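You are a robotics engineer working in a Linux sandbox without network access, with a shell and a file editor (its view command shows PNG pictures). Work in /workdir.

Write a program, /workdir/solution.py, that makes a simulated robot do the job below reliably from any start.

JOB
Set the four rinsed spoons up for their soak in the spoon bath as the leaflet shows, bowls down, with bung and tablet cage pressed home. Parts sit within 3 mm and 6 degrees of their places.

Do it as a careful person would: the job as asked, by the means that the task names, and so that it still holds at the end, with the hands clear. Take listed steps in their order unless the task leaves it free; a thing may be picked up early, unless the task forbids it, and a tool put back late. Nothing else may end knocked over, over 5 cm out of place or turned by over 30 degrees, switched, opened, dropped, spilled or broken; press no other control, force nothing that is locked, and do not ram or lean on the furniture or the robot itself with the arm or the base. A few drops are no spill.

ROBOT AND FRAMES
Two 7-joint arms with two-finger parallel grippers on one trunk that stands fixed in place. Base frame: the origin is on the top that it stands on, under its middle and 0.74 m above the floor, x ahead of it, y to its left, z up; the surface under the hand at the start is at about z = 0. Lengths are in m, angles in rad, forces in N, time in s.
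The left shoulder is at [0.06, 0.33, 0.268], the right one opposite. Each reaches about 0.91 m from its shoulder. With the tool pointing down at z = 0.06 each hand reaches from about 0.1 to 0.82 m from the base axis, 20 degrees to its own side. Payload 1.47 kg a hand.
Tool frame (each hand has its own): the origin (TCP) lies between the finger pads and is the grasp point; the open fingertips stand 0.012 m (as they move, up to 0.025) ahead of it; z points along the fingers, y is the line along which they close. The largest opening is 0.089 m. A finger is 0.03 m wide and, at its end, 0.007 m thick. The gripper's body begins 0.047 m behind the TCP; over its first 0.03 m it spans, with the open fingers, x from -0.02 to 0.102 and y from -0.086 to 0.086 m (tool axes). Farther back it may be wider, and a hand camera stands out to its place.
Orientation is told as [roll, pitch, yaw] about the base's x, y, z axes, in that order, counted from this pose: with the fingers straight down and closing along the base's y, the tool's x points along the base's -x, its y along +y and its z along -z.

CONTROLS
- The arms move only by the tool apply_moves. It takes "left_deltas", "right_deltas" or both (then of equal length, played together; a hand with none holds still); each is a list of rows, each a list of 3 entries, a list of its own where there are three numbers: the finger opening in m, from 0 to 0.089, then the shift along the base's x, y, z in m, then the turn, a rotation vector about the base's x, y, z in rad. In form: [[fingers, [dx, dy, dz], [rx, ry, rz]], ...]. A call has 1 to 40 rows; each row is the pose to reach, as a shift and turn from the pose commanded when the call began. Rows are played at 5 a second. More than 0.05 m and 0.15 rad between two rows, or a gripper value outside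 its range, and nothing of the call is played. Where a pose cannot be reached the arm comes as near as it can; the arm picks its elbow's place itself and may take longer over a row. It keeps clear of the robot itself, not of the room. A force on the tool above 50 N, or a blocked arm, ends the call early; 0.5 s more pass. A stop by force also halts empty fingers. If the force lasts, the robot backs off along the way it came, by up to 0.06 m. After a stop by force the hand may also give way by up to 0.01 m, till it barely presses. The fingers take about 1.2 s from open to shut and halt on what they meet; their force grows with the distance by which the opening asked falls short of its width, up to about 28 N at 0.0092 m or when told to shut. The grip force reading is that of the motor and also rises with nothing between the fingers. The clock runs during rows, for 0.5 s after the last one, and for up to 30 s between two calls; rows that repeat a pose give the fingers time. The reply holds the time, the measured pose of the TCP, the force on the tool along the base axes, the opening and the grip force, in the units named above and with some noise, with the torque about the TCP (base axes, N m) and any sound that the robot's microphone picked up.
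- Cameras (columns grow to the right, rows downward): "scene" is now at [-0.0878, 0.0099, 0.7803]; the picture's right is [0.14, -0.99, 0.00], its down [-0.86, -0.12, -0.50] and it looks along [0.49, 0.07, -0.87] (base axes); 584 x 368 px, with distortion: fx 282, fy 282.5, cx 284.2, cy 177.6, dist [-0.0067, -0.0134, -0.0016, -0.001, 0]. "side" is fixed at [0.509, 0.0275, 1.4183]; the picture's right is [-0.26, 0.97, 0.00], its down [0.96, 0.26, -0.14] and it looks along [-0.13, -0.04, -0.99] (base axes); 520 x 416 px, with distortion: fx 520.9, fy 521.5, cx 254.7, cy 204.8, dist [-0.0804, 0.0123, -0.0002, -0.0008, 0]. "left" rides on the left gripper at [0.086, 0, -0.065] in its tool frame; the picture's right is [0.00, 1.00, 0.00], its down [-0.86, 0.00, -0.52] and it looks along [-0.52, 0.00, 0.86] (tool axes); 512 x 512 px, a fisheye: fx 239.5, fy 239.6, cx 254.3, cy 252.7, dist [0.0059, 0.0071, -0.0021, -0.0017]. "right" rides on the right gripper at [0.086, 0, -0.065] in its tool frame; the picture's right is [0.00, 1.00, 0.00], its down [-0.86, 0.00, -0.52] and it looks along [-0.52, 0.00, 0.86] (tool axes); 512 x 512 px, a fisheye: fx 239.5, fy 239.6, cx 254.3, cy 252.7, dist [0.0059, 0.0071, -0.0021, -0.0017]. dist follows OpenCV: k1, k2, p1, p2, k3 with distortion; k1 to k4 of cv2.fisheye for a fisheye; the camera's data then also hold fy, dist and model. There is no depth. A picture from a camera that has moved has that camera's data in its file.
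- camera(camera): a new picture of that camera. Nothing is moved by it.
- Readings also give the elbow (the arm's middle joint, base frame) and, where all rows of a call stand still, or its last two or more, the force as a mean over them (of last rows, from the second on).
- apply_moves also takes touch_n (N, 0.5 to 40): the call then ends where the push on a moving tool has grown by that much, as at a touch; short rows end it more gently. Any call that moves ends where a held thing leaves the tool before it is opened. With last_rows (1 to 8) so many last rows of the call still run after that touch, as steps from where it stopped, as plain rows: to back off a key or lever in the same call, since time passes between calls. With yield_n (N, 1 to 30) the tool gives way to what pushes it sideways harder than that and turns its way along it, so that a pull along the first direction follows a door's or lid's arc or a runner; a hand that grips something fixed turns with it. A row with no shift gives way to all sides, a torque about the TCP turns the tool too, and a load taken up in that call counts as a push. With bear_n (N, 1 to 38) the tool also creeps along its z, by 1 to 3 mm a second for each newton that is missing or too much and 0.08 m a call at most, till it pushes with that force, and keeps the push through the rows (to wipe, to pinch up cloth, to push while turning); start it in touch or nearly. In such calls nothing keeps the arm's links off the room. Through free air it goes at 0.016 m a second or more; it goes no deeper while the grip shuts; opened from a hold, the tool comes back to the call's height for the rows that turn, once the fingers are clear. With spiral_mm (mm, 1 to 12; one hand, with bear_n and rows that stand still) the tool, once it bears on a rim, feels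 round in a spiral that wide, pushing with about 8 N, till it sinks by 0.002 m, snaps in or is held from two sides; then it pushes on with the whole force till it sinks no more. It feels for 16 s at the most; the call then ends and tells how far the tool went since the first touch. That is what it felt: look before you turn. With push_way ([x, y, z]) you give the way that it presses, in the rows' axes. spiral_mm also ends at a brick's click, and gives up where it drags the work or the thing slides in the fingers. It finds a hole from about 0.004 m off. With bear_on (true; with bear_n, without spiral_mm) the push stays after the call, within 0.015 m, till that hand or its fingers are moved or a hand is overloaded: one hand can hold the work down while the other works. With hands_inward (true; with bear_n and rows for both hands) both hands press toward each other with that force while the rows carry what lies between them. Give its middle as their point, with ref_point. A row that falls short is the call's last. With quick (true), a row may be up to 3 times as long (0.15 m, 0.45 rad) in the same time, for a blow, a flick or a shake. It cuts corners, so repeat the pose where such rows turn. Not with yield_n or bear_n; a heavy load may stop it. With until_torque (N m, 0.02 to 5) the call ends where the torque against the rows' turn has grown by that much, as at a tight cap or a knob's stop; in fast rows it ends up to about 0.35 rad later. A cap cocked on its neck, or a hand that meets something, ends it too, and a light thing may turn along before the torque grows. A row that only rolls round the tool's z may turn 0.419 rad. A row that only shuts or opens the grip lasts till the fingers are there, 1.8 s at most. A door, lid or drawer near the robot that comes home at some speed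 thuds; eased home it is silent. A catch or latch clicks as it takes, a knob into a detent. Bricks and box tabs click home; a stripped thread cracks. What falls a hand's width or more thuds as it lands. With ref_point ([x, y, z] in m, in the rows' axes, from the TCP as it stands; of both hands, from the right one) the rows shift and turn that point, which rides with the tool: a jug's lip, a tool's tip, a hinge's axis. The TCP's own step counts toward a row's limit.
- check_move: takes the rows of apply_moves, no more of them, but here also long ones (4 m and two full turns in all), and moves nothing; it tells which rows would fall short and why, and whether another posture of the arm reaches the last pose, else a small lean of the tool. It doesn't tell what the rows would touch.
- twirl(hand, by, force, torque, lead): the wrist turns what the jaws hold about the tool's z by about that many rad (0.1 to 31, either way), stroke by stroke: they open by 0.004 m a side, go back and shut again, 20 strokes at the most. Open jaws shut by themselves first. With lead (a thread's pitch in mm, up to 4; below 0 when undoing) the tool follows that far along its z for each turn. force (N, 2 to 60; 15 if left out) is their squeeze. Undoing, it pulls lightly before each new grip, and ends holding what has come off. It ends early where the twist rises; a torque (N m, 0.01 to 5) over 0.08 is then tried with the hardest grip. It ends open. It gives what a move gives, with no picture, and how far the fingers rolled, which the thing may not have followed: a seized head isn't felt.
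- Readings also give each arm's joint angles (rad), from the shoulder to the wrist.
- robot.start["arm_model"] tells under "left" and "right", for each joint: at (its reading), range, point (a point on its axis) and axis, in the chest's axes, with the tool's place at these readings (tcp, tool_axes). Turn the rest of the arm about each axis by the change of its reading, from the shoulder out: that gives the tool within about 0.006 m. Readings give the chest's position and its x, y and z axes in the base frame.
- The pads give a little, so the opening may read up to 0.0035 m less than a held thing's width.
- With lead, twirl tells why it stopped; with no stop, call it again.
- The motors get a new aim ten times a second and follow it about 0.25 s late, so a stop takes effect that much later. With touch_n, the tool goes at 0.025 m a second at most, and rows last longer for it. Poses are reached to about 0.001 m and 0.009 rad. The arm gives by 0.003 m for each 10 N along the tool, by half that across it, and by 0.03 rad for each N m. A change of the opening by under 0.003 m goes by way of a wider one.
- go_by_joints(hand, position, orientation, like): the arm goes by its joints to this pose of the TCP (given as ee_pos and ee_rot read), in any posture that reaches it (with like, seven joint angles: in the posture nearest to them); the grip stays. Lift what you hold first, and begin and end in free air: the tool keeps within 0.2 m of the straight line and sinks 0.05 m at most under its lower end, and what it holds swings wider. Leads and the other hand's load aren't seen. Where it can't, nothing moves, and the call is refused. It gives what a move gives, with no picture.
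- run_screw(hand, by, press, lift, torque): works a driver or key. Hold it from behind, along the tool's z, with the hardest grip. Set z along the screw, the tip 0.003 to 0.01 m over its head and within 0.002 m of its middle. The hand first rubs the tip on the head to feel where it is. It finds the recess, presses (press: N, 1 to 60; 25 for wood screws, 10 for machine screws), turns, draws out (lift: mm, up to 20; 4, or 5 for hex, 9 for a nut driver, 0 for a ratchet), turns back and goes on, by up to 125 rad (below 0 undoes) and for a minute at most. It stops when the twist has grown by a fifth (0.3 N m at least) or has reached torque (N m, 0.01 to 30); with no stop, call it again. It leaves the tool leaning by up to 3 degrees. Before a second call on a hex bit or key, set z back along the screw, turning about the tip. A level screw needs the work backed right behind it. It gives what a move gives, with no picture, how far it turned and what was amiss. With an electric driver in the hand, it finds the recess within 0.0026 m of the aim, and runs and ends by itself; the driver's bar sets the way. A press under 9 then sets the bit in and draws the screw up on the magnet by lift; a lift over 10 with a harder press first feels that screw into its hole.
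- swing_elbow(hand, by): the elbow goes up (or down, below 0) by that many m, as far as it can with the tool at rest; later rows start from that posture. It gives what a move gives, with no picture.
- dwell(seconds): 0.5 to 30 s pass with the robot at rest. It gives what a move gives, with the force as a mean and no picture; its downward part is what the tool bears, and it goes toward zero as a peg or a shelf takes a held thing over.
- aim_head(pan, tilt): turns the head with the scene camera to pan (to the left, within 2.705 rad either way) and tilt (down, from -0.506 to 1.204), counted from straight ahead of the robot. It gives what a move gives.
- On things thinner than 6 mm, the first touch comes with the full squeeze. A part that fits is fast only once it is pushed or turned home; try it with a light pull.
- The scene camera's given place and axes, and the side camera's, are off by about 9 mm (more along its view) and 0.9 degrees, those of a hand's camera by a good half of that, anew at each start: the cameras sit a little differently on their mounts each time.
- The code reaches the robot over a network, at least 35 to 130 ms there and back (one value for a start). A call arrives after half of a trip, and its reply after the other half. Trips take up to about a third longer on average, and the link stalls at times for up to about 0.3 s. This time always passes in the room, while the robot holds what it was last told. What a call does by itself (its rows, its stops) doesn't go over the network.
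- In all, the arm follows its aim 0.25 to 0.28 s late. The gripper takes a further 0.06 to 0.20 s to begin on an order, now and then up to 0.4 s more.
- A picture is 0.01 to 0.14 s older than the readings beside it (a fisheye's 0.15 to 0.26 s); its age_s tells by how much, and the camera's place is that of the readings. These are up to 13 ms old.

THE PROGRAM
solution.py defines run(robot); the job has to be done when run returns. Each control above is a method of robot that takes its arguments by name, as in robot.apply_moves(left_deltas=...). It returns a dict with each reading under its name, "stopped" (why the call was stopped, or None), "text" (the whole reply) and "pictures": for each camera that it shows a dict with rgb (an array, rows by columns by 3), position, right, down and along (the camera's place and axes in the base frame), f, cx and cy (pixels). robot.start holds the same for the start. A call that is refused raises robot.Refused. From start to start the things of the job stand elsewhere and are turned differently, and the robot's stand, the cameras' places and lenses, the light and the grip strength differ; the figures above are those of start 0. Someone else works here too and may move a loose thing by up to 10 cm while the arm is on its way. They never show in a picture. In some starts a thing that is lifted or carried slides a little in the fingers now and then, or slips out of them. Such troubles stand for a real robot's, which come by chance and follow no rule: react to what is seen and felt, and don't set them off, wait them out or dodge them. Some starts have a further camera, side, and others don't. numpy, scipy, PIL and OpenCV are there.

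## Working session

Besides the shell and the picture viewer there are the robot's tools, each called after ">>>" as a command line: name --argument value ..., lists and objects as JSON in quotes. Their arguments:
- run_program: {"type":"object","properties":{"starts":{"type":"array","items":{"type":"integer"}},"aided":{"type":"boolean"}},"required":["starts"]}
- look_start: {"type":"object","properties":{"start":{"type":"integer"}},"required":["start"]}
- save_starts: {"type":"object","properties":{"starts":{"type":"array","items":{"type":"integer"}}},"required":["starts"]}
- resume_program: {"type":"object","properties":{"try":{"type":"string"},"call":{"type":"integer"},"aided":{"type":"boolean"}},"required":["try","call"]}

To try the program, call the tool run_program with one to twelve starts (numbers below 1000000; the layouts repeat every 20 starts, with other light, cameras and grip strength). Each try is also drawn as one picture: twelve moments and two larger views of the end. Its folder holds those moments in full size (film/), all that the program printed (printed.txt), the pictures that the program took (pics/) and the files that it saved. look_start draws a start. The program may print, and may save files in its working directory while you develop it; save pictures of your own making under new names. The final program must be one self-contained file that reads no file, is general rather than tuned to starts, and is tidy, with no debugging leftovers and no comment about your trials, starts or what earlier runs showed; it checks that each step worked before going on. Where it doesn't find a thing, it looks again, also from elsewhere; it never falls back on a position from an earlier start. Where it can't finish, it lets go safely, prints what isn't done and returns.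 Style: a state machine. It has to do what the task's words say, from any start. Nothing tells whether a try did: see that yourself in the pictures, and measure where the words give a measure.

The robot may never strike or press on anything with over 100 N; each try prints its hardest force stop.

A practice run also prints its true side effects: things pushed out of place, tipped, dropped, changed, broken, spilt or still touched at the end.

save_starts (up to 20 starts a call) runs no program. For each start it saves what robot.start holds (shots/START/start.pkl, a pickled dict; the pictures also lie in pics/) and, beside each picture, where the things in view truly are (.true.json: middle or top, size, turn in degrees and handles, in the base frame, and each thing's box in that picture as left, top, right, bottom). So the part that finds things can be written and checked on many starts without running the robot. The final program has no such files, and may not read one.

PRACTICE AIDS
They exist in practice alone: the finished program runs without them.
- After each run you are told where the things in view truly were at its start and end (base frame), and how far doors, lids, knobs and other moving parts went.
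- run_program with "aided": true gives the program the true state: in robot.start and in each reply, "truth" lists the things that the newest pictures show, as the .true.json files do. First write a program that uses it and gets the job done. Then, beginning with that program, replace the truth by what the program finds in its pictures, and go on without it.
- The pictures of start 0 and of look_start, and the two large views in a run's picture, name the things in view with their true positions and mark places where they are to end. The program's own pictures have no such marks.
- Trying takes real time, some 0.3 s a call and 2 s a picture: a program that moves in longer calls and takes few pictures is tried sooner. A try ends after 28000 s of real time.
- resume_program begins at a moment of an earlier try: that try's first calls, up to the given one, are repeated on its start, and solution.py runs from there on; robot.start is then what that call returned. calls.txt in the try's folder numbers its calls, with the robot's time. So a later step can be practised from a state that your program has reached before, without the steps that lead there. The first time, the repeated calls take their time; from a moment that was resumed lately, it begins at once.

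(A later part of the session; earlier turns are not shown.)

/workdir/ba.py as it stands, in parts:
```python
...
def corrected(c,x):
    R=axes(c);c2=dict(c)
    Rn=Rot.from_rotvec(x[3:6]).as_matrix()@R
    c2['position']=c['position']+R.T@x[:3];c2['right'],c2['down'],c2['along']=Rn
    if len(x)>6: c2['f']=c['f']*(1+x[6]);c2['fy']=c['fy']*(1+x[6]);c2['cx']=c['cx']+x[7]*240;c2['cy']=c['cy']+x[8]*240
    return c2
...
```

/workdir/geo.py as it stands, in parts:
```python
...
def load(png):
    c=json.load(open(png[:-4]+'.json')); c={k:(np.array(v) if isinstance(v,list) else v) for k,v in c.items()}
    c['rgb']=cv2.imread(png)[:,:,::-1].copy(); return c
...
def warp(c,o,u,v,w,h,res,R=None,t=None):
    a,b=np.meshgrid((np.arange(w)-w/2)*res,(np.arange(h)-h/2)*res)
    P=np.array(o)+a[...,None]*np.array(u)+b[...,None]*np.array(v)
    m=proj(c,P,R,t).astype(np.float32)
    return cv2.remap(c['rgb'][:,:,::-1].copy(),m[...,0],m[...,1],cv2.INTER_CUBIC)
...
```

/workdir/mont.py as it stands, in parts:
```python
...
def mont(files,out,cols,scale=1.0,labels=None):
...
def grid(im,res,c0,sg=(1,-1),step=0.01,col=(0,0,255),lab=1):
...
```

View /workdir/pics/m1.png

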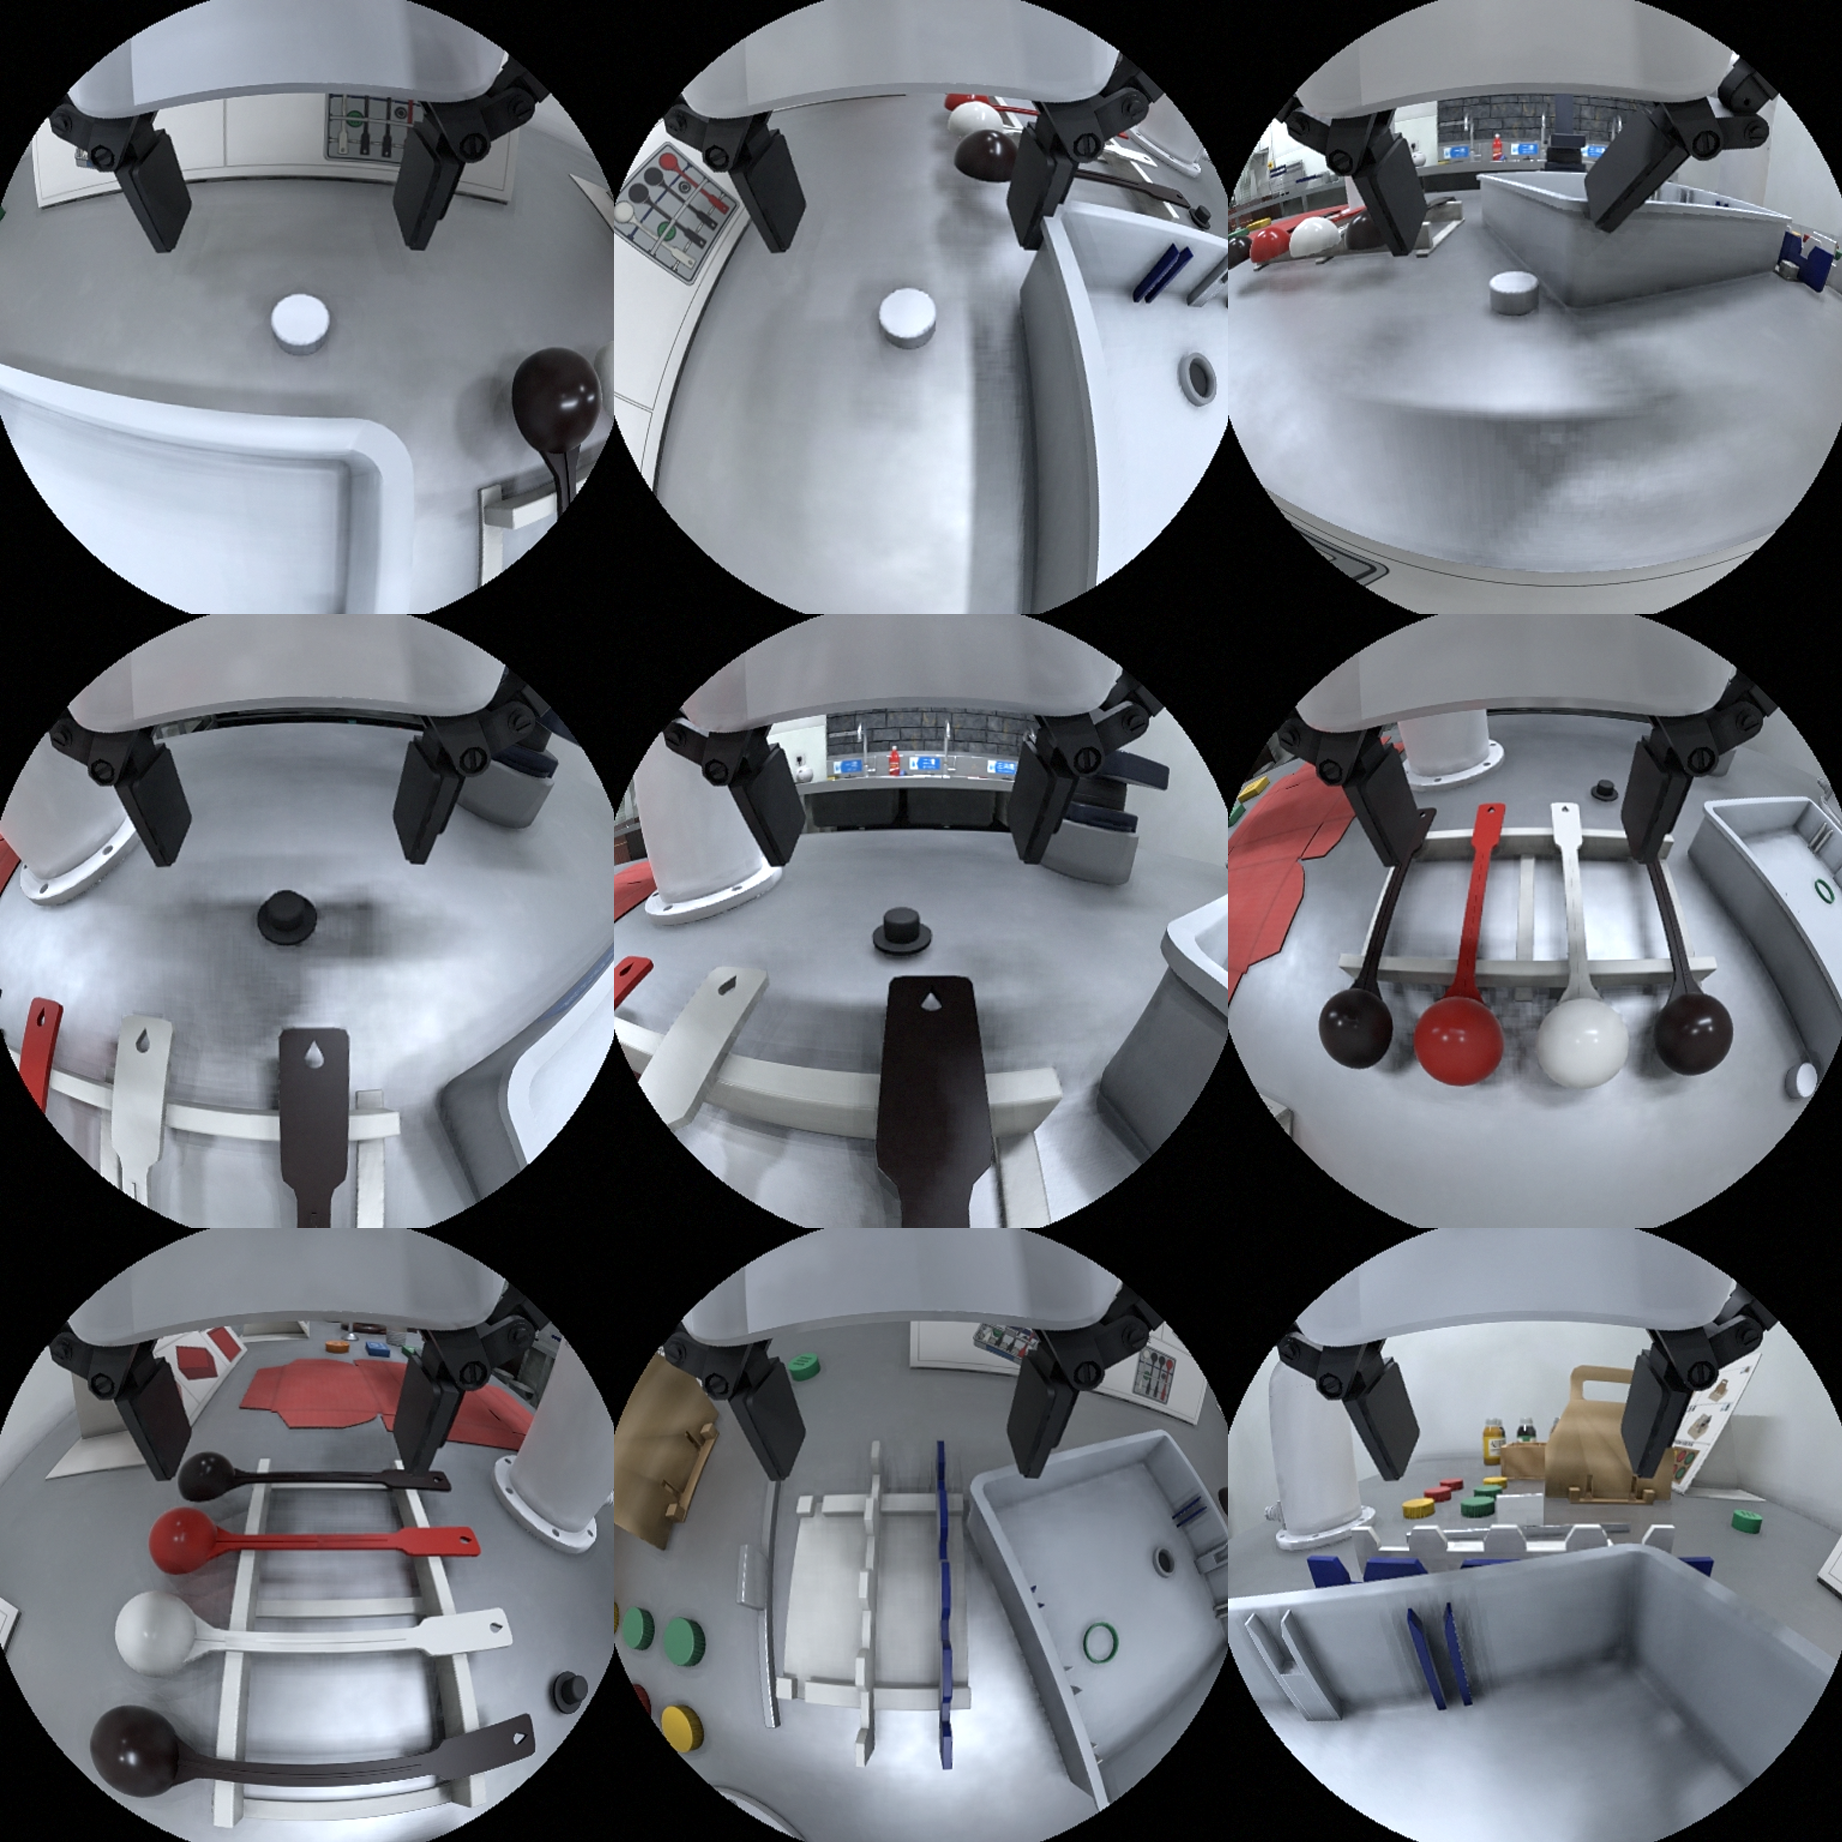

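```bash
cd /workdir; python3 - <<'E'
from fit0 import *;from mont import *
d='runs/004_start3/pics/'
X=np.array([-7.69,-1.0,.08,2.6,-.96,1.1])/1000
L=lambda f,d=d:corrected(load(d+f+'_right.png'),X)
ims=[]
r=0.00014
def top(c,o,w=1600,h=330): return grid(enh(warp(c,o,[1,0,0],[0,-1,0],w,h,r)),r,(0,0),step=.005,lab=2)
def side(c,o,w=1600,h=330): return grid(enh(warp(c,o,[1,0,0],[0,0,-1],w,h,r)),r,(0,o[2]),step=.005,lab=2)
ims=[top(L('055'),[.284,-.2625,.026]),top(L('050'),[.284,-.2625,.026]),top(L('052'),[.284,-.2625,.026]),side(L('057'),[.284,-.2625,.03]),
 side(L('067'),[.284,.1775,.022]),side(L('071'),[.284,.2225,.022])]
mont(ims,'pics/m1.png',1)
for f in ('055','050','052','057','067','069','071','074','076'):print(f,L(f)['position'])
E
```

```text
055 [ 0.287 -0.167  0.143]
050 [ 0.374 -0.228  0.154]
052 [ 0.325 -0.225  0.203]
057 [ 0.288 -0.076  0.09 ]
067 [0.302 0.106 0.163]
069 [0.302 0.074 0.091]
071 [0.301 0.146 0.123]
074 [0.198 0.193 0.182]
076 [0.253 0.282 0.188]
```

View /workdir/pics/m1.png

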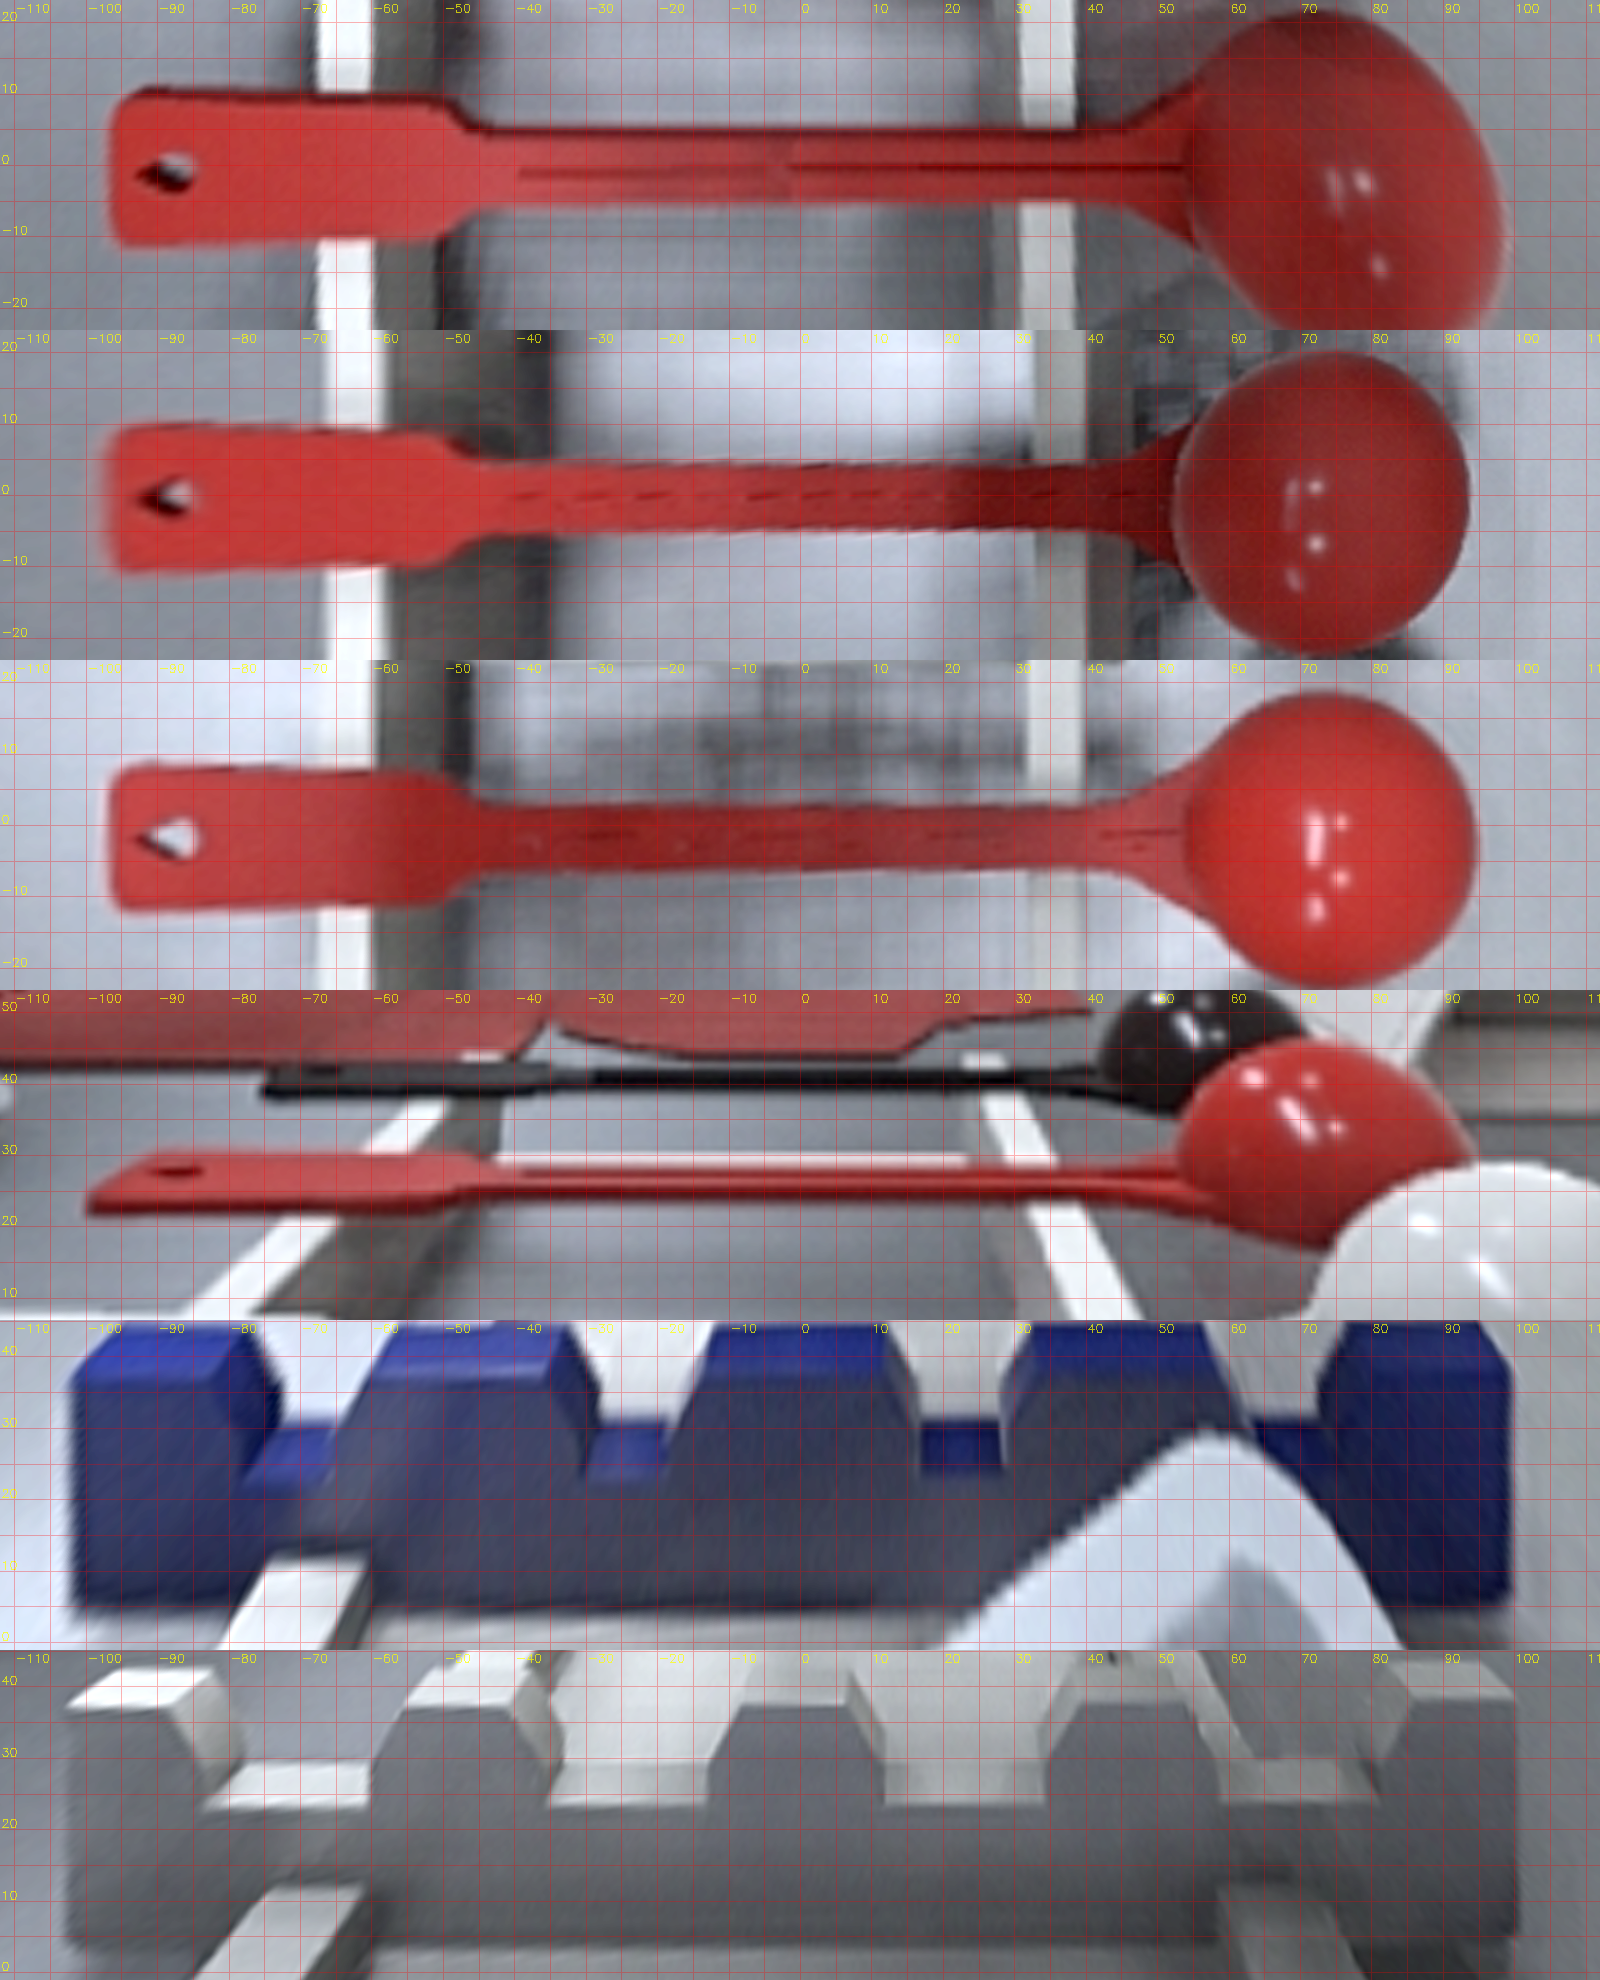

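```bash
cd /workdir; python3 - <<'E'
from fit0 import *;from mont import *
d='runs/004_start3/pics/'
X=np.array([-7.69,-1.0,.08,2.6,-.96,1.1])/1000
L=lambda f,d=d:corrected(load(d+f+'_right.png'),X)
r=0.00014
a=np.radians(8);u=np.array([np.cos(a),np.sin(a),0]);v=np.array([np.sin(a),-np.cos(a),0])
def top(c,o,w=1600,h=200): return grid(enh(warp(c,o,u,v,w,h,r)),r,(0,0),step=.005,lab=2)
def side(c,o,w=1600,h=350): return grid(enh(warp(c,o,u,[0,0,-1],w,h,r)),r,(0,o[2]),step=.005,lab=2)
A=[top(L('076'),[.2877,.306,.038]),top(L('076'),[.2877,.306,.008]),side(L('074'),np.array([.2877,.306,.022])+v*.004),side(L('071'),np.array([.2877,.306,.022])+v*.004)]
def sv(c,o,r=0.0001):
    w=np.array(o)-c['position'];w[2]=0;w/=np.linalg.norm(w)
    print(np.degrees(np.arctan2(c['position'][2]-o[2],np.linalg.norm((np.array(o)-c['position'])[:2]))))
    return grid(enh(warp(c,o,[w[1],-w[0],0],[0,0,-1],400,400,r)),r,(0,o[2]),step=.005)
A.append(np.hstack([sv(L('045'),[.1347,-.164,.009]),sv(L('037'),[.4007,-.057,.009]),sv(L('032'),[.4007,-.057,.009]),sv(L('083'),[.5417,.332,.009],.00012)]))
cv2.imwrite('pics/m1.png',np.vstack(A))
# leaflet
d='runs/003_start3/pics/';c=L('023',d);c2=L('026',d)
up=np.array([0.5,0,0.866])
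im=enh(warp(c,np.array([0.523-0.005,-0.1,0])+0.052*up,[-0.052,-1,0],-up+[0,0.026,0],1100,1100,0.00009))
cv2.imwrite('pics/m2.png',im)
E
```

```text
31.042047102263787
25.87688704630803
61.45622379222194
25.94056626453709
```

View /workdir/pics/m1.png

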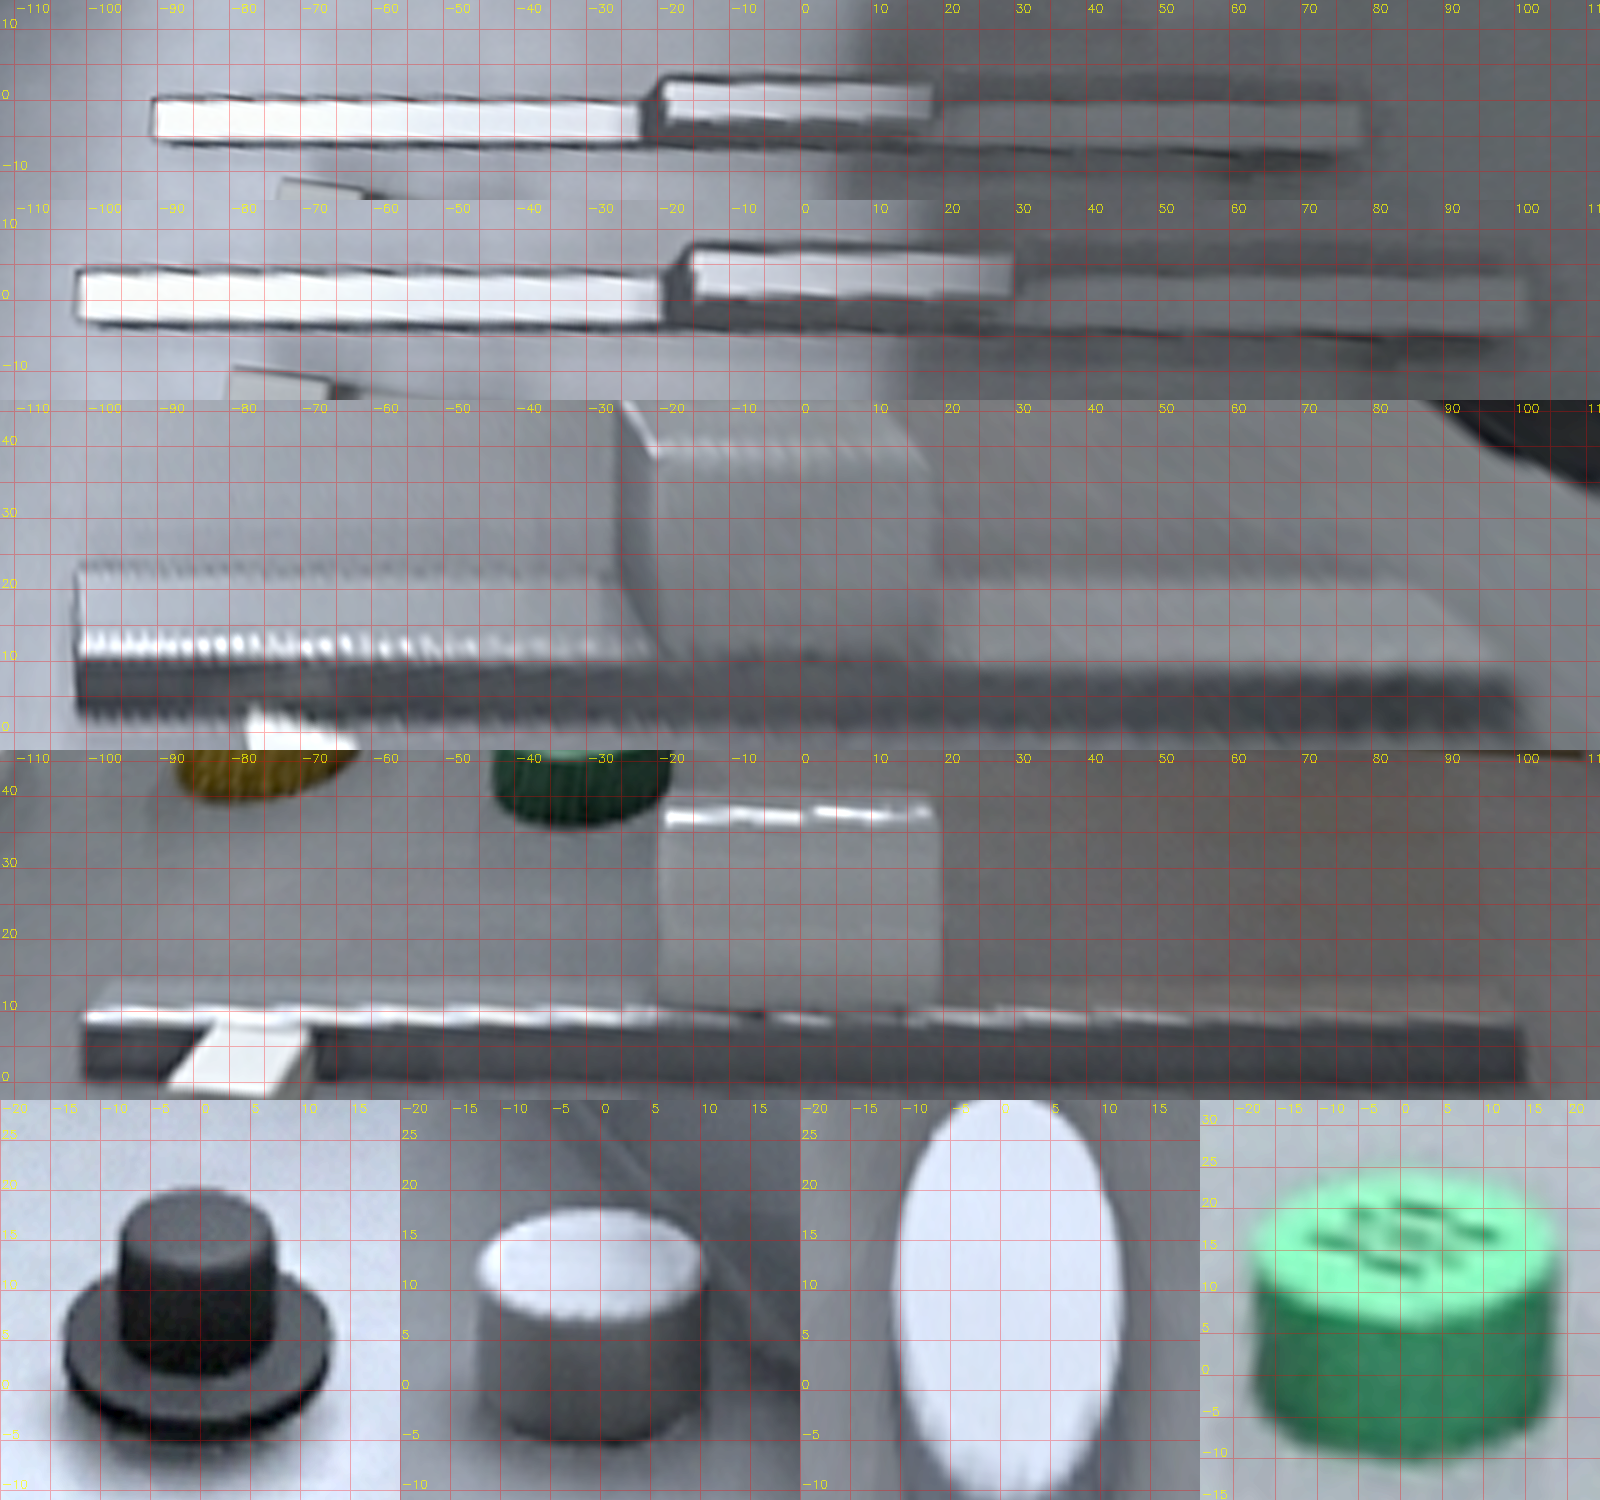

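```bash
cd /workdir; mkdir -p src; cat > src/motion.py <<'E'
import numpy as np, cv2
from scipy.spatial.transform import Rotation
UP = np.array([0.0, 0.0, 1.0])
TOOL_DOWN = np.diag([-1.0, 1.0, -1.0])
def wrap(angle): return (angle + np.pi) % (2 * np.pi) - np.pi
def turn(vector): return cv2.Rodrigues(np.asarray(vector, float))[0]
def turn_vector(matrix): return Rotation.from_matrix(matrix).as_rotvec()
def heading(yaw): return np.array([np.cos(yaw), np.sin(yaw), 0.0])
def tool_axes(yaw, pitch=0.0, roll=0.0): return Rotation.from_euler("xyz", [roll, pitch, yaw]).as_matrix() @ TOOL_DOWN
def tip_reach(opening): return np.sqrt(0.055 ** 2 - (opening / 2 - 0.0089) ** 2) - 0.0298
class Arm:
    def __init__(self, robot, side):
        self.robot, self.side = robot, side
        self.model = {k: np.array(v) for k, v in robot.start["arm_model"][side].items()}
        self.chest = np.array(robot.start["chest position"])
        self.shoulder = self.model["point"][0] + self.chest
        self.grip = 0.089
        self.take(robot.start)
    def take(self, reply):
        self.reply = reply
        self.pos = np.array(reply[self.side + "_ee_pos"])
        roll, pitch, self.yaw = reply[self.side + "_ee_rot"]
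        self.axes = tool_axes(self.yaw, pitch, roll)
        self.width = reply[self.side + "_grip_width"]
        self.joints = np.array(reply[self.side + "_joint angles"])
        self.force = np.array(reply.get(self.side + "_mean force", reply[self.side + "_ft_force"]))
        self.torque = np.array(reply[self.side + "_torque"])
        return reply
    def forward(self, joints):
        m, rot, shift, lines = self.model, np.eye(3), self.chest.copy(), []
        for point, axis, angle in zip(m["point"], m["axis"], joints - m["at"]):
            lines.append((rot @ point + shift, rot @ axis))
            step = turn(axis * angle)
            rot, shift = rot @ step, shift + rot @ (point - step @ point)
        pos = rot @ m["tcp"] + shift
        points, axes = map(np.array, zip(*lines))
        return pos, rot @ m["tool_axes"].T, np.vstack([np.cross(axes, pos - points).T, axes.T])
    def posture(self, pos, axes):
        """Joint angles with the elbow as high as the joint limits allow, and their cost."""
        mirror = -self.model["axis"][0][2]
        bearing = np.arctan2(*(pos - self.shoulder)[1::-1])
        yaw = np.arctan2(-axes[0, 1], axes[1, 1])
        low, high = self.model["range"].T + np.array([[0.1], [-0.1]])
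        best = (np.inf, None)
        for swivel in (0.0, -0.7):
            q = np.array([-mirror * bearing - swivel, -0.3, swivel, 2.2, swivel / 2, 1.2, mirror * wrap(yaw - bearing + np.pi)])
            for step in range(40):
                p, r, jac = self.forward(q)
                error = np.r_[pos - p, cv2.Rodrigues(axes @ r.T)[0].ravel()]
                weight = np.array([0, 0, 1, 0, 1, 0, 0]) + 400.0 * ((q < low) | (q > high))
                wish = np.where(weight > 1, np.clip(q, low, high), 0) - q
                dq = np.linalg.solve(1e6 * jac.T @ jac + np.diag(weight + 2), 1e6 * jac.T @ error + weight * wish)
                q = q + dq * min(1.0, 0.4 / np.abs(dq).max())
                if np.abs(dq).max() < 0.004:
                    break
            excess = np.maximum(low - q, q - high).max()
            if np.linalg.norm(error) < 0.002 and excess < 0.06:
                cost = q[2] ** 2 + q[4] ** 2 + 4 * max(0, abs(q[6]) - 2.5) + 4 * max(0, 0.9 - q[3]) + 2 * max(0, q[3] - 2.8)
                best = min(best, (cost, q), key=lambda b: b[0])
                if cost < 0.3:
                    break
        return best
    def rows(self, rows, **options):
        return self.take(self.robot.apply_moves(**{self.side + "_deltas": rows}, **options))
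    def move(self, pos, axes=None, grip=None, step=0.03, rest=0, **options):
        self.grip = self.grip if grip is None else grip
        shift = np.asarray(pos) - self.pos
        spin = np.zeros(3) if axes is None else turn_vector(axes @ self.axes.T)
        count = int(min(40 - rest, max(np.linalg.norm(shift) / step, np.linalg.norm(spin) / 0.12) + 1))
        parts = [(i + 1) / count for i in range(count)] + [1.0] * rest
        return self.rows([[float(self.grip), (shift * k).tolist(), (spin * k).tolist()] for k in parts], **options)
    def swing(self, pos, axes):
        cost, joints = self.posture(np.asarray(pos), axes)
        angles = Rotation.from_matrix(axes @ TOOL_DOWN).as_euler("xyz")
        return self.take(self.robot.go_by_joints(hand=self.side, position=list(map(float, pos)), orientation=angles.tolist(), like=joints.tolist()))
E
cat > t_ik.py <<'E'
exec(open('src/motion.py').read())
import pickle,time
np.set_printoptions(precision=2,suppress=True,linewidth=200)
class R: start=pickle.load(open('shots/0/start.pkl','rb'))
for side,sg in (('left',1),('right',-1)):
    a=Arm(R,side);print(a.forward(a.joints)[:2],a.pos)
    for p in ([.27,0,.04],[.23,.33*sg,.04],[.21,.33*sg,.04],[.25,.33*sg,.2],[.25,-.36*sg,.04],[.1,-.25*sg,.03]):
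        for yaw in (0,1.57,3.14,-1.57):
            t=time.time();c,q=a.posture(np.array(p),tool_axes(yaw));print(side,p,yaw,round(c,2),q,round(time.time()-t,3))
E
python3 t_ik.py | head -32
```

```text
(array([0.47, 0.31, 0.27]), array([[-1., -0.,  0.],
       [-0.,  1., -0.],
       [-0., -0., -1.]])) [0.47 0.31 0.27]
left [0.27, 0, 0.04] 0 0.0 [ 1.    0.12 -0.    2.54 -0.    0.49 -2.14] 0.004
left [0.27, 0, 0.04] 1.57 0.0 [ 1.    0.12 -0.    2.54 -0.    0.49 -0.57] 0.003
left [0.27, 0, 0.04] 3.14 0.0 [ 1.    0.12 -0.    2.54 -0.    0.49  1.  ] 0.003
left [0.27, 0, 0.04] -1.57 0.29 [ 1.02  0.12 -0.01  2.54  0.    0.49  2.57] 0.017
left [0.23, 0.33, 0.04] 0 inf None 0.016
left [0.23, 0.33, 0.04] 1.57 inf None 0.019
left [0.23, 0.33, 0.04] 3.14 inf None 0.019
left [0.23, 0.33, 0.04] -1.57 inf None 0.018
left [0.21, 0.33, 0.04] 0 inf None 0.027
left [0.21, 0.33, 0.04] 1.57 inf None 0.03
left [0.21, 0.33, 0.04] 3.14 inf None 0.03
left [0.21, 0.33, 0.04] -1.57 inf None 0.031
left [0.25, 0.33, 0.2] 0 2.07 [ 0.23 -1.12 -0.19  2.89 -0.18  1.36 -2.96] 0.008
left [0.25, 0.33, 0.2] 1.57 0.19 [-0.   -1.1   0.    2.9  -0.    1.34 -1.57] 0.004
left [0.25, 0.33, 0.2] 3.14 0.19 [-0.   -1.1  -0.    2.9  -0.    1.34 -0.  ] 0.004
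left [0.25, 0.33, 0.2] -1.57 0.19 [-0.   -1.1  -0.    2.9  -0.    1.34  1.57] 0.004
left [0.25, -0.36, 0.04] 0 0.67 [ 1.3   1.18 -0.    0.73  0.    1.23 -1.84] 0.016
left [0.25, -0.36, 0.04] 1.57 0.67 [ 1.3   1.18 -0.    0.73  0.    1.23 -0.27] 0.015
left [0.25, -0.36, 0.04] 3.14 0.67 [ 1.3   1.18 -0.    0.73  0.    1.22  1.3 ] 0.016
left [0.25, -0.36, 0.04] -1.57 2.15 [ 1.3   1.18 -0.01  0.73  0.01  1.22  2.87] 0.016
left [0.1, -0.25, 0.03] 0 0.0 [ 1.5   0.63 -0.    1.76  0.    0.75 -1.64] 0.004
left [0.1, -0.25, 0.03] 1.57 0.0 [ 1.5   0.63 -0.    1.76  0.    0.75 -0.07] 0.003
left [0.1, -0.25, 0.03] 3.14 0.0 [ 1.5   0.63 -0.    1.76  0.    0.75  1.5 ] 0.003
left [0.1, -0.25, 0.03] -1.57 1.9 [ 1.69  0.64 -0.21  1.76  0.18  0.76  2.96] 0.009
(array([ 0.36, -0.15,  0.31]), array([[-1.,  0., -0.],
       [ 0.,  1., -0.],
       [ 0., -0., -1.]])) [ 0.36 -0.14  0.31]
right [0.27, 0, 0.04] 0 0.0 [ 1.    0.12  0.    2.54 -0.    0.49 -2.14] 0.003
right [0.27, 0, 0.04] 1.57 0.29 [ 1.02  0.12 -0.01  2.54  0.    0.49  2.57] 0.015
```

```bash
cd /workdir; cat src/motion.py > solution.py; cat >> solution.py <<'E'
CAMERA = np.array([0.086, 0.0, -0.065])
def show(a,tag):
    print(tag,a.reply['time'],a.reply['stopped'],a.pos.round(4),round(a.yaw,3),a.joints)
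def look_from(a,eye,rel,pitch):
    bearing=np.arctan2(*(eye-a.shoulder)[1::-1])
    axes=tool_axes(bearing+rel,pitch);pos=eye-axes@CAMERA
    try: a.swing(pos,axes)
    except a.robot.Refused as e: print('refused',e);return
    show(a,'look');p=a.pos
    a.take(a.robot.dwell(seconds=0.5));print('   drift',(a.pos-p).round(4),'err',(a.pos-pos).round(4))
    a.robot.camera(camera=a.side)
def park(a):
    s=np.sign(a.shoulder[1]);a.swing([0.30,0.50*s,0.36],tool_axes(s*1.9));show(a,'park')
def run(robot):
    A=[Arm(robot,s) for s in ('left','right')]
    b=[t for t in robot.start['truth'] if t['name']=='spoon bath'][0];c=np.array(b['centre'])*[1,1,0]
    for a in A: park(a)
    print(a.reply['text'])
    for a in A:
        s=np.sign(a.shoulder[1])
        for eye,rel,pitch in (([.40,.38*s,.37],2.2,.3),([.30,.2*s,.35],np.pi,.2),([.44,.16*s,.35],1.5,.3),([.27,0,.34],2.2,.3)):
            look_from(a,np.array(eye),rel*s,pitch)
        bearing=np.arctan2(*(c-a.shoulder)[1::-1])
        for rel,d,h,pitch in ((1.0,.07,.20,0),(2.4,.0,.24,.45),(3.9,.07,.19,0),(5.2,.02,.22,.3)):
            eye=c-d*heading(bearing+rel*s)+h*UP
            look_from(a,eye,rel*s,pitch)
        park(a)
E
```

```text
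(no output)
```

>>> run_program --starts '[5]' --aided true

```text
start 5: the program ran to its end; ended at 77 s after 52 calls; force stops 0; side effects: none; picture: runs/005_start5/film.png
truly, at the start (base frame, m): spoon bath middle [0.2, 0.051, 0.026], turned -88.0 degrees; sterilising tablet middle [0.343, 0.131, 0.007], turned -109.0 degrees; blue comb middle [0.178, 0.191, 0.017], turned -2.0 degrees; white comb middle [0.234, 0.275, 0.021], turned 0.0 degrees; steel weight bar middle [0.234, 0.32, 0.023], turned 0.0 degrees; white dosing spoon middle [0.234, -0.158, 0.034], turned 0.0 degrees; brown dosing spoon middle [0.234, -0.268, 0.034], turned 0.0 degrees; brown dosing spoon middle [0.234, -0.102, 0.034], turned 0.0 degrees; red dosing spoon middle [0.234, -0.213, 0.034], turned 0.0 degrees; drain bung middle [0.36, 0.032, 0.008], turned 145.0 degrees; tablet cage middle [0.311, 0.412, 0.009], turned -111.0 degrees; spoon soak leaflet middle [0.57, 0.001, 0.133], turned -88.0 degrees; handle board middle [0.349, 0.485, 0.089], turned 0.0 degrees; short divider middle [0.349, 0.525, 0.037], turned 0.0 degrees; short divider middle [0.349, 0.565, 0.037], turned 0.0 degrees; green bottle cap middle [0.186, 0.43, 0.008], turned 90.0 degrees
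truly, at the end (base frame, m): spoon bath middle [0.2, 0.051, 0.026], turned -88.0 degrees; sterilising tablet middle [0.343, 0.131, 0.007], turned -109.0 degrees; blue comb middle [0.178, 0.191, 0.017], turned -2.0 degrees; white comb middle [0.234, 0.275, 0.021], turned 0.0 degrees; steel weight bar middle [0.234, 0.32, 0.023], turned 0.0 degrees; white dosing spoon middle [0.234, -0.158, 0.034], turned 0.0 degrees; brown dosing spoon middle [0.234, -0.268, 0.034], turned 0.0 degrees; brown dosing spoon middle [0.234, -0.102, 0.034], turned 0.0 degrees; red dosing spoon middle [0.234, -0.213, 0.034], turned 0.0 degrees; drain bung middle [0.36, 0.032, 0.008], turned 145.0 degrees; tablet cage middle [0.311, 0.412, 0.009], turned -111.0 degrees; handle board middle [0.349, 0.485, 0.089], turned 0.0 degrees; gift box leaflet middle [0.463, -0.54, 0.133], turned -90.0 degrees; short divider middle [0.349, 0.525, 0.037], turned 0.0 degrees; short divider middle [0.349, 0.565, 0.037], turned 0.0 degrees; red gift box lid flap middle [0.301, -0.52, 0.002], turned to 0.0 degrees (shut 90.0, open 0.0)
truly, parts that move: red gift box lid flap turns from 90 (shut) to 0 (open) degrees: 0 at the start, 0 to 0 on the way, 0 at the end; red gift box lid turns from 90 (shut) to 0 (open) degrees: -0 at the start, -0 to -0 on the way, -0 at the end; red gift box left lid wing turns from 90 (shut) to 0 (open) degrees: 0 at the start, 0 to 0 on the way, 0 at the end; red gift box left back ear turns from 90 (shut) to 0 (open) degrees: 0 at the start, 0 to 0 on the way, 0 at the end
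0.0002] err [ 0.0002  0.0001 -0.0001]
look 18.0 None [0.4698 0.2154 0.2618] 1.081 [ 0.208 -0.091 -0.079  2.047  0.281  1.306 -2.021]
   drift [0.0001 0.0001 0.0007] err [0.0002 0.     0.    ]
look 21.0 None [0.2926 0.0586 0.2527] 1.196 [ 0.846 -0.49  -0.127  2.477  0.255  1.059 -1.33 ]
   drift [ 0.0006  0.     -0.0002] err [0.0001 0.     0.    ]
look 24.2 None [0.2117 0.0316 0.1345] -0.323 [ 1.105 -0.318 -0.003  2.655 -0.005  0.806 -2.358]
   drift [ 0.0004 -0.0001  0.0003] err [ 0.     -0.     -0.0002]
look 27.5 None [0.2134 0.098  0.1436] 1.297 [ 0.998 -0.803 -0.302  3.03   0.286  0.693 -1.286]
   drift [0.0005 0.     0.0003] err [ 0.0005 -0.0003 -0.0002]
look 32.0 None [0.1816 0.0457 0.1253] 2.924 [ 1.124 -0.394  0.045  2.747  0.023  0.789  0.932]
   drift [0.     0.0002 0.    ] err [-0.0002  0.0003  0.0003]
look 35.8 None [0.1781 0.014  0.1328] -2.127 [ 1.21  -0.143  0.127  2.471 -0.223  1.037  2.482]
   drift [-0.0001  0.      0.    ] err [-0.0001  0.      0.0003]
park 42.7 None [0.3002 0.5003 0.3597] 1.899 [-0.571 -0.613 -0.03   2.208 -0.021  1.548 -1.838]
look 44.9 None [ 0.3556 -0.425   0.2827] -2.344 [-0.314 -0.684 -0.155  2.517  0.195  1.208 -1.297]
   drift [ 0.      0.     -0.0001] err [-0.0003 -0.      0.0001]
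look 48.4 None [ 0.2374 -0.2339  0.2689] -2.644 [ 4.960e-01 -1.255e+00  2.000e-03  2.800e+00  0.000e+00  1.398e+00
 -2.000e-03]
   drift [0.0001 0.     0.0003] err [ 0.0002  0.0001 -0.    ]
look 52.8 None [ 0.47   -0.2155  0.2624] -1.082 [ 0.173 -0.093 -0.047  2.047  0.286  1.306 -2.025]
   drift [ 0.0001 -0.0001  0.0002] err [ 0.0004 -0.0001  0.0001]
look 55.7 None [ 0.2922 -0.0584  0.2526] -1.196 [ 0.848 -0.489 -0.126  2.473  0.248  1.061 -1.321]
   drift [0.0007 0.     0.0002] err [-0.0002  0.0002  0.0003]
look 58.9 None [0.2113 0.0681 0.1351] 0.377 [ 1.152 -0.016  0.056  2.347  0.     0.81  -2.309]
   drift [ 0.0002 -0.0007  0.0001] err [-0.0001 -0.0001  0.0002]
look 62.0 None [0.2187 0.005  0.1436] -1.187 [ 1.293 -0.361 -0.302  2.747  0.525  0.539 -1.388]
   drift [-0.0005  0.0006  0.0005] err [-0.0005  0.0001  0.    ]
look 66.7 None [0.1819 0.0523 0.1245] -2.787 [ 1.199 -0.072  0.065  2.443  0.     0.768  0.909]
   drift [ 0.     -0.0003  0.0002] err [-0.0002 -0.0002 -0.0003]
look 70.4 None [0.1735 0.0848 0.1325] 2.258 [ 1.403  0.138  0.007  2.145 -0.257  1.073  2.442]
   drift [ 0.      0.     -0.0001] err [ 0.0001  0.     -0.0001]
park 77.3 None [ 0.2998 -0.5003  0.3602] -1.903 [-0.569 -0.618 -0.033  2.211 -0.019  1.545 -1.836]
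```

```bash
cd /workdir; cat runs/005_start5/printed.txt | head -34
```

```text
park 5.9 None [0.3004 0.4999 0.36  ] 1.899 [-0.56  -0.616 -0.038  2.211 -0.021  1.545 -1.834]
park 8.7 None [ 0.3007 -0.5001  0.3602] -1.899 [-0.565 -0.611 -0.033  2.206 -0.019  1.55  -1.834]
time: 8.7
left_ee_pos: [0.3003, 0.4999, 0.36]
left_ee_rot: [-0.002, 0.002, 1.899]
left_ft_force: [0.2, -0.2, 0.5]
left_torque: [0.0, -0.01, -0.03]
left_grip_width: 0.0887
left_finger_force: 0.0
left_joint angles: [-0.56, -0.616, -0.038, 2.211, -0.021, 1.545, -1.833]
left_elbow: [-0.0474, 0.2656, 0.535]
right_ee_pos: [0.3007, -0.5001, 0.3602]
right_ee_rot: [-0.004, 0.0, -1.899]
right_ft_force: [-0.4, 1.3, -0.4]
right_torque: [0.0, -0.01, -0.02]
right_grip_width: 0.0889
right_finger_force: 0.0
right_joint angles: [-0.565, -0.611, -0.033, 2.206, -0.019, 1.55, -1.834]
right_elbow: [-0.0447, -0.2674, 0.5356]
chest position: [0.0002, -0.0, 0.2679]
chest axes: [[1.0, 0.0, 0.0], [0.0, 1.0, 0.0], [0.0, 0.0, 1.0]]
head pan, tilt: [0.141, 1.175]
look 10.1 None [0.3559 0.4248 0.2823] 2.342 [-0.311 -0.679 -0.157  2.512  0.194  1.211 -1.297]
   drift [0.     0.0001 0.0002] err [-0.     -0.0001  0.    ]
look 13.6 None [0.2375 0.2341 0.2689] 2.64 [ 4.970e-01 -1.255e+00 -2.000e-03  2.798e+00 -2.000e-03  1.398e+00
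 -5.000e-03]
   drift [0.     0.     0.0002] err [ 0.0002  0.0001 -0.0001]
look 18.0 None [0.4698 0.2154 0.2618] 1.081 [ 0.208 -0.091 -0.079  2.047  0.281  1.306 -2.021]
   drift [0.0001 0.0001 0.0007] err [0.0002 0.     0.    ]
look 21.0 None [0.2926 0.0586 0.2527] 1.196 [ 0.846 -0.49  -0.127  2.477  0.255  1.059 -1.33 ]
   drift [ 0.0006  0.     -0.0002] err [0.0001 0.     0.    ]
look 24.2 None [0.2117 0.0316 0.1345] -0.323 [ 1.105 -0.318 -0.003  2.655 -0.005  0.806 -2.358]
   drift [ 0.0004 -0.0001  0.0003] err [ 0.     -0.     -0.0002]
look 27.5 None [0.2134 0.098  0.1436] 1.297 [ 0.998 -0.803 -0.302  3.03   0.286  0.693 -1.286]
```

```bash
cd /workdir; sed -i "s/^    print(tag,a.reply.*/    pass/; s/;print('   drift'.*//; /print(a.reply\['text'\])/d" solution.py; tail -28 solution.py | head -14
```

```text
        angles = Rotation.from_matrix(axes @ TOOL_DOWN).as_euler("xyz")
        return self.take(self.robot.go_by_joints(hand=self.side, position=list(map(float, pos)), orientation=angles.tolist(), like=joints.tolist()))
CAMERA = np.array([0.086, 0.0, -0.065])
def show(a,tag):
    pass
def look_from(a,eye,rel,pitch):
    bearing=np.arctan2(*(eye-a.shoulder)[1::-1])
    axes=tool_axes(bearing+rel,pitch);pos=eye-axes@CAMERA
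    try: a.swing(pos,axes)
    except a.robot.Refused as e: print('refused',e);return
    show(a,'look');p=a.pos
    a.take(a.robot.dwell(seconds=0.5))
    a.robot.camera(camera=a.side)
def park(a):
```

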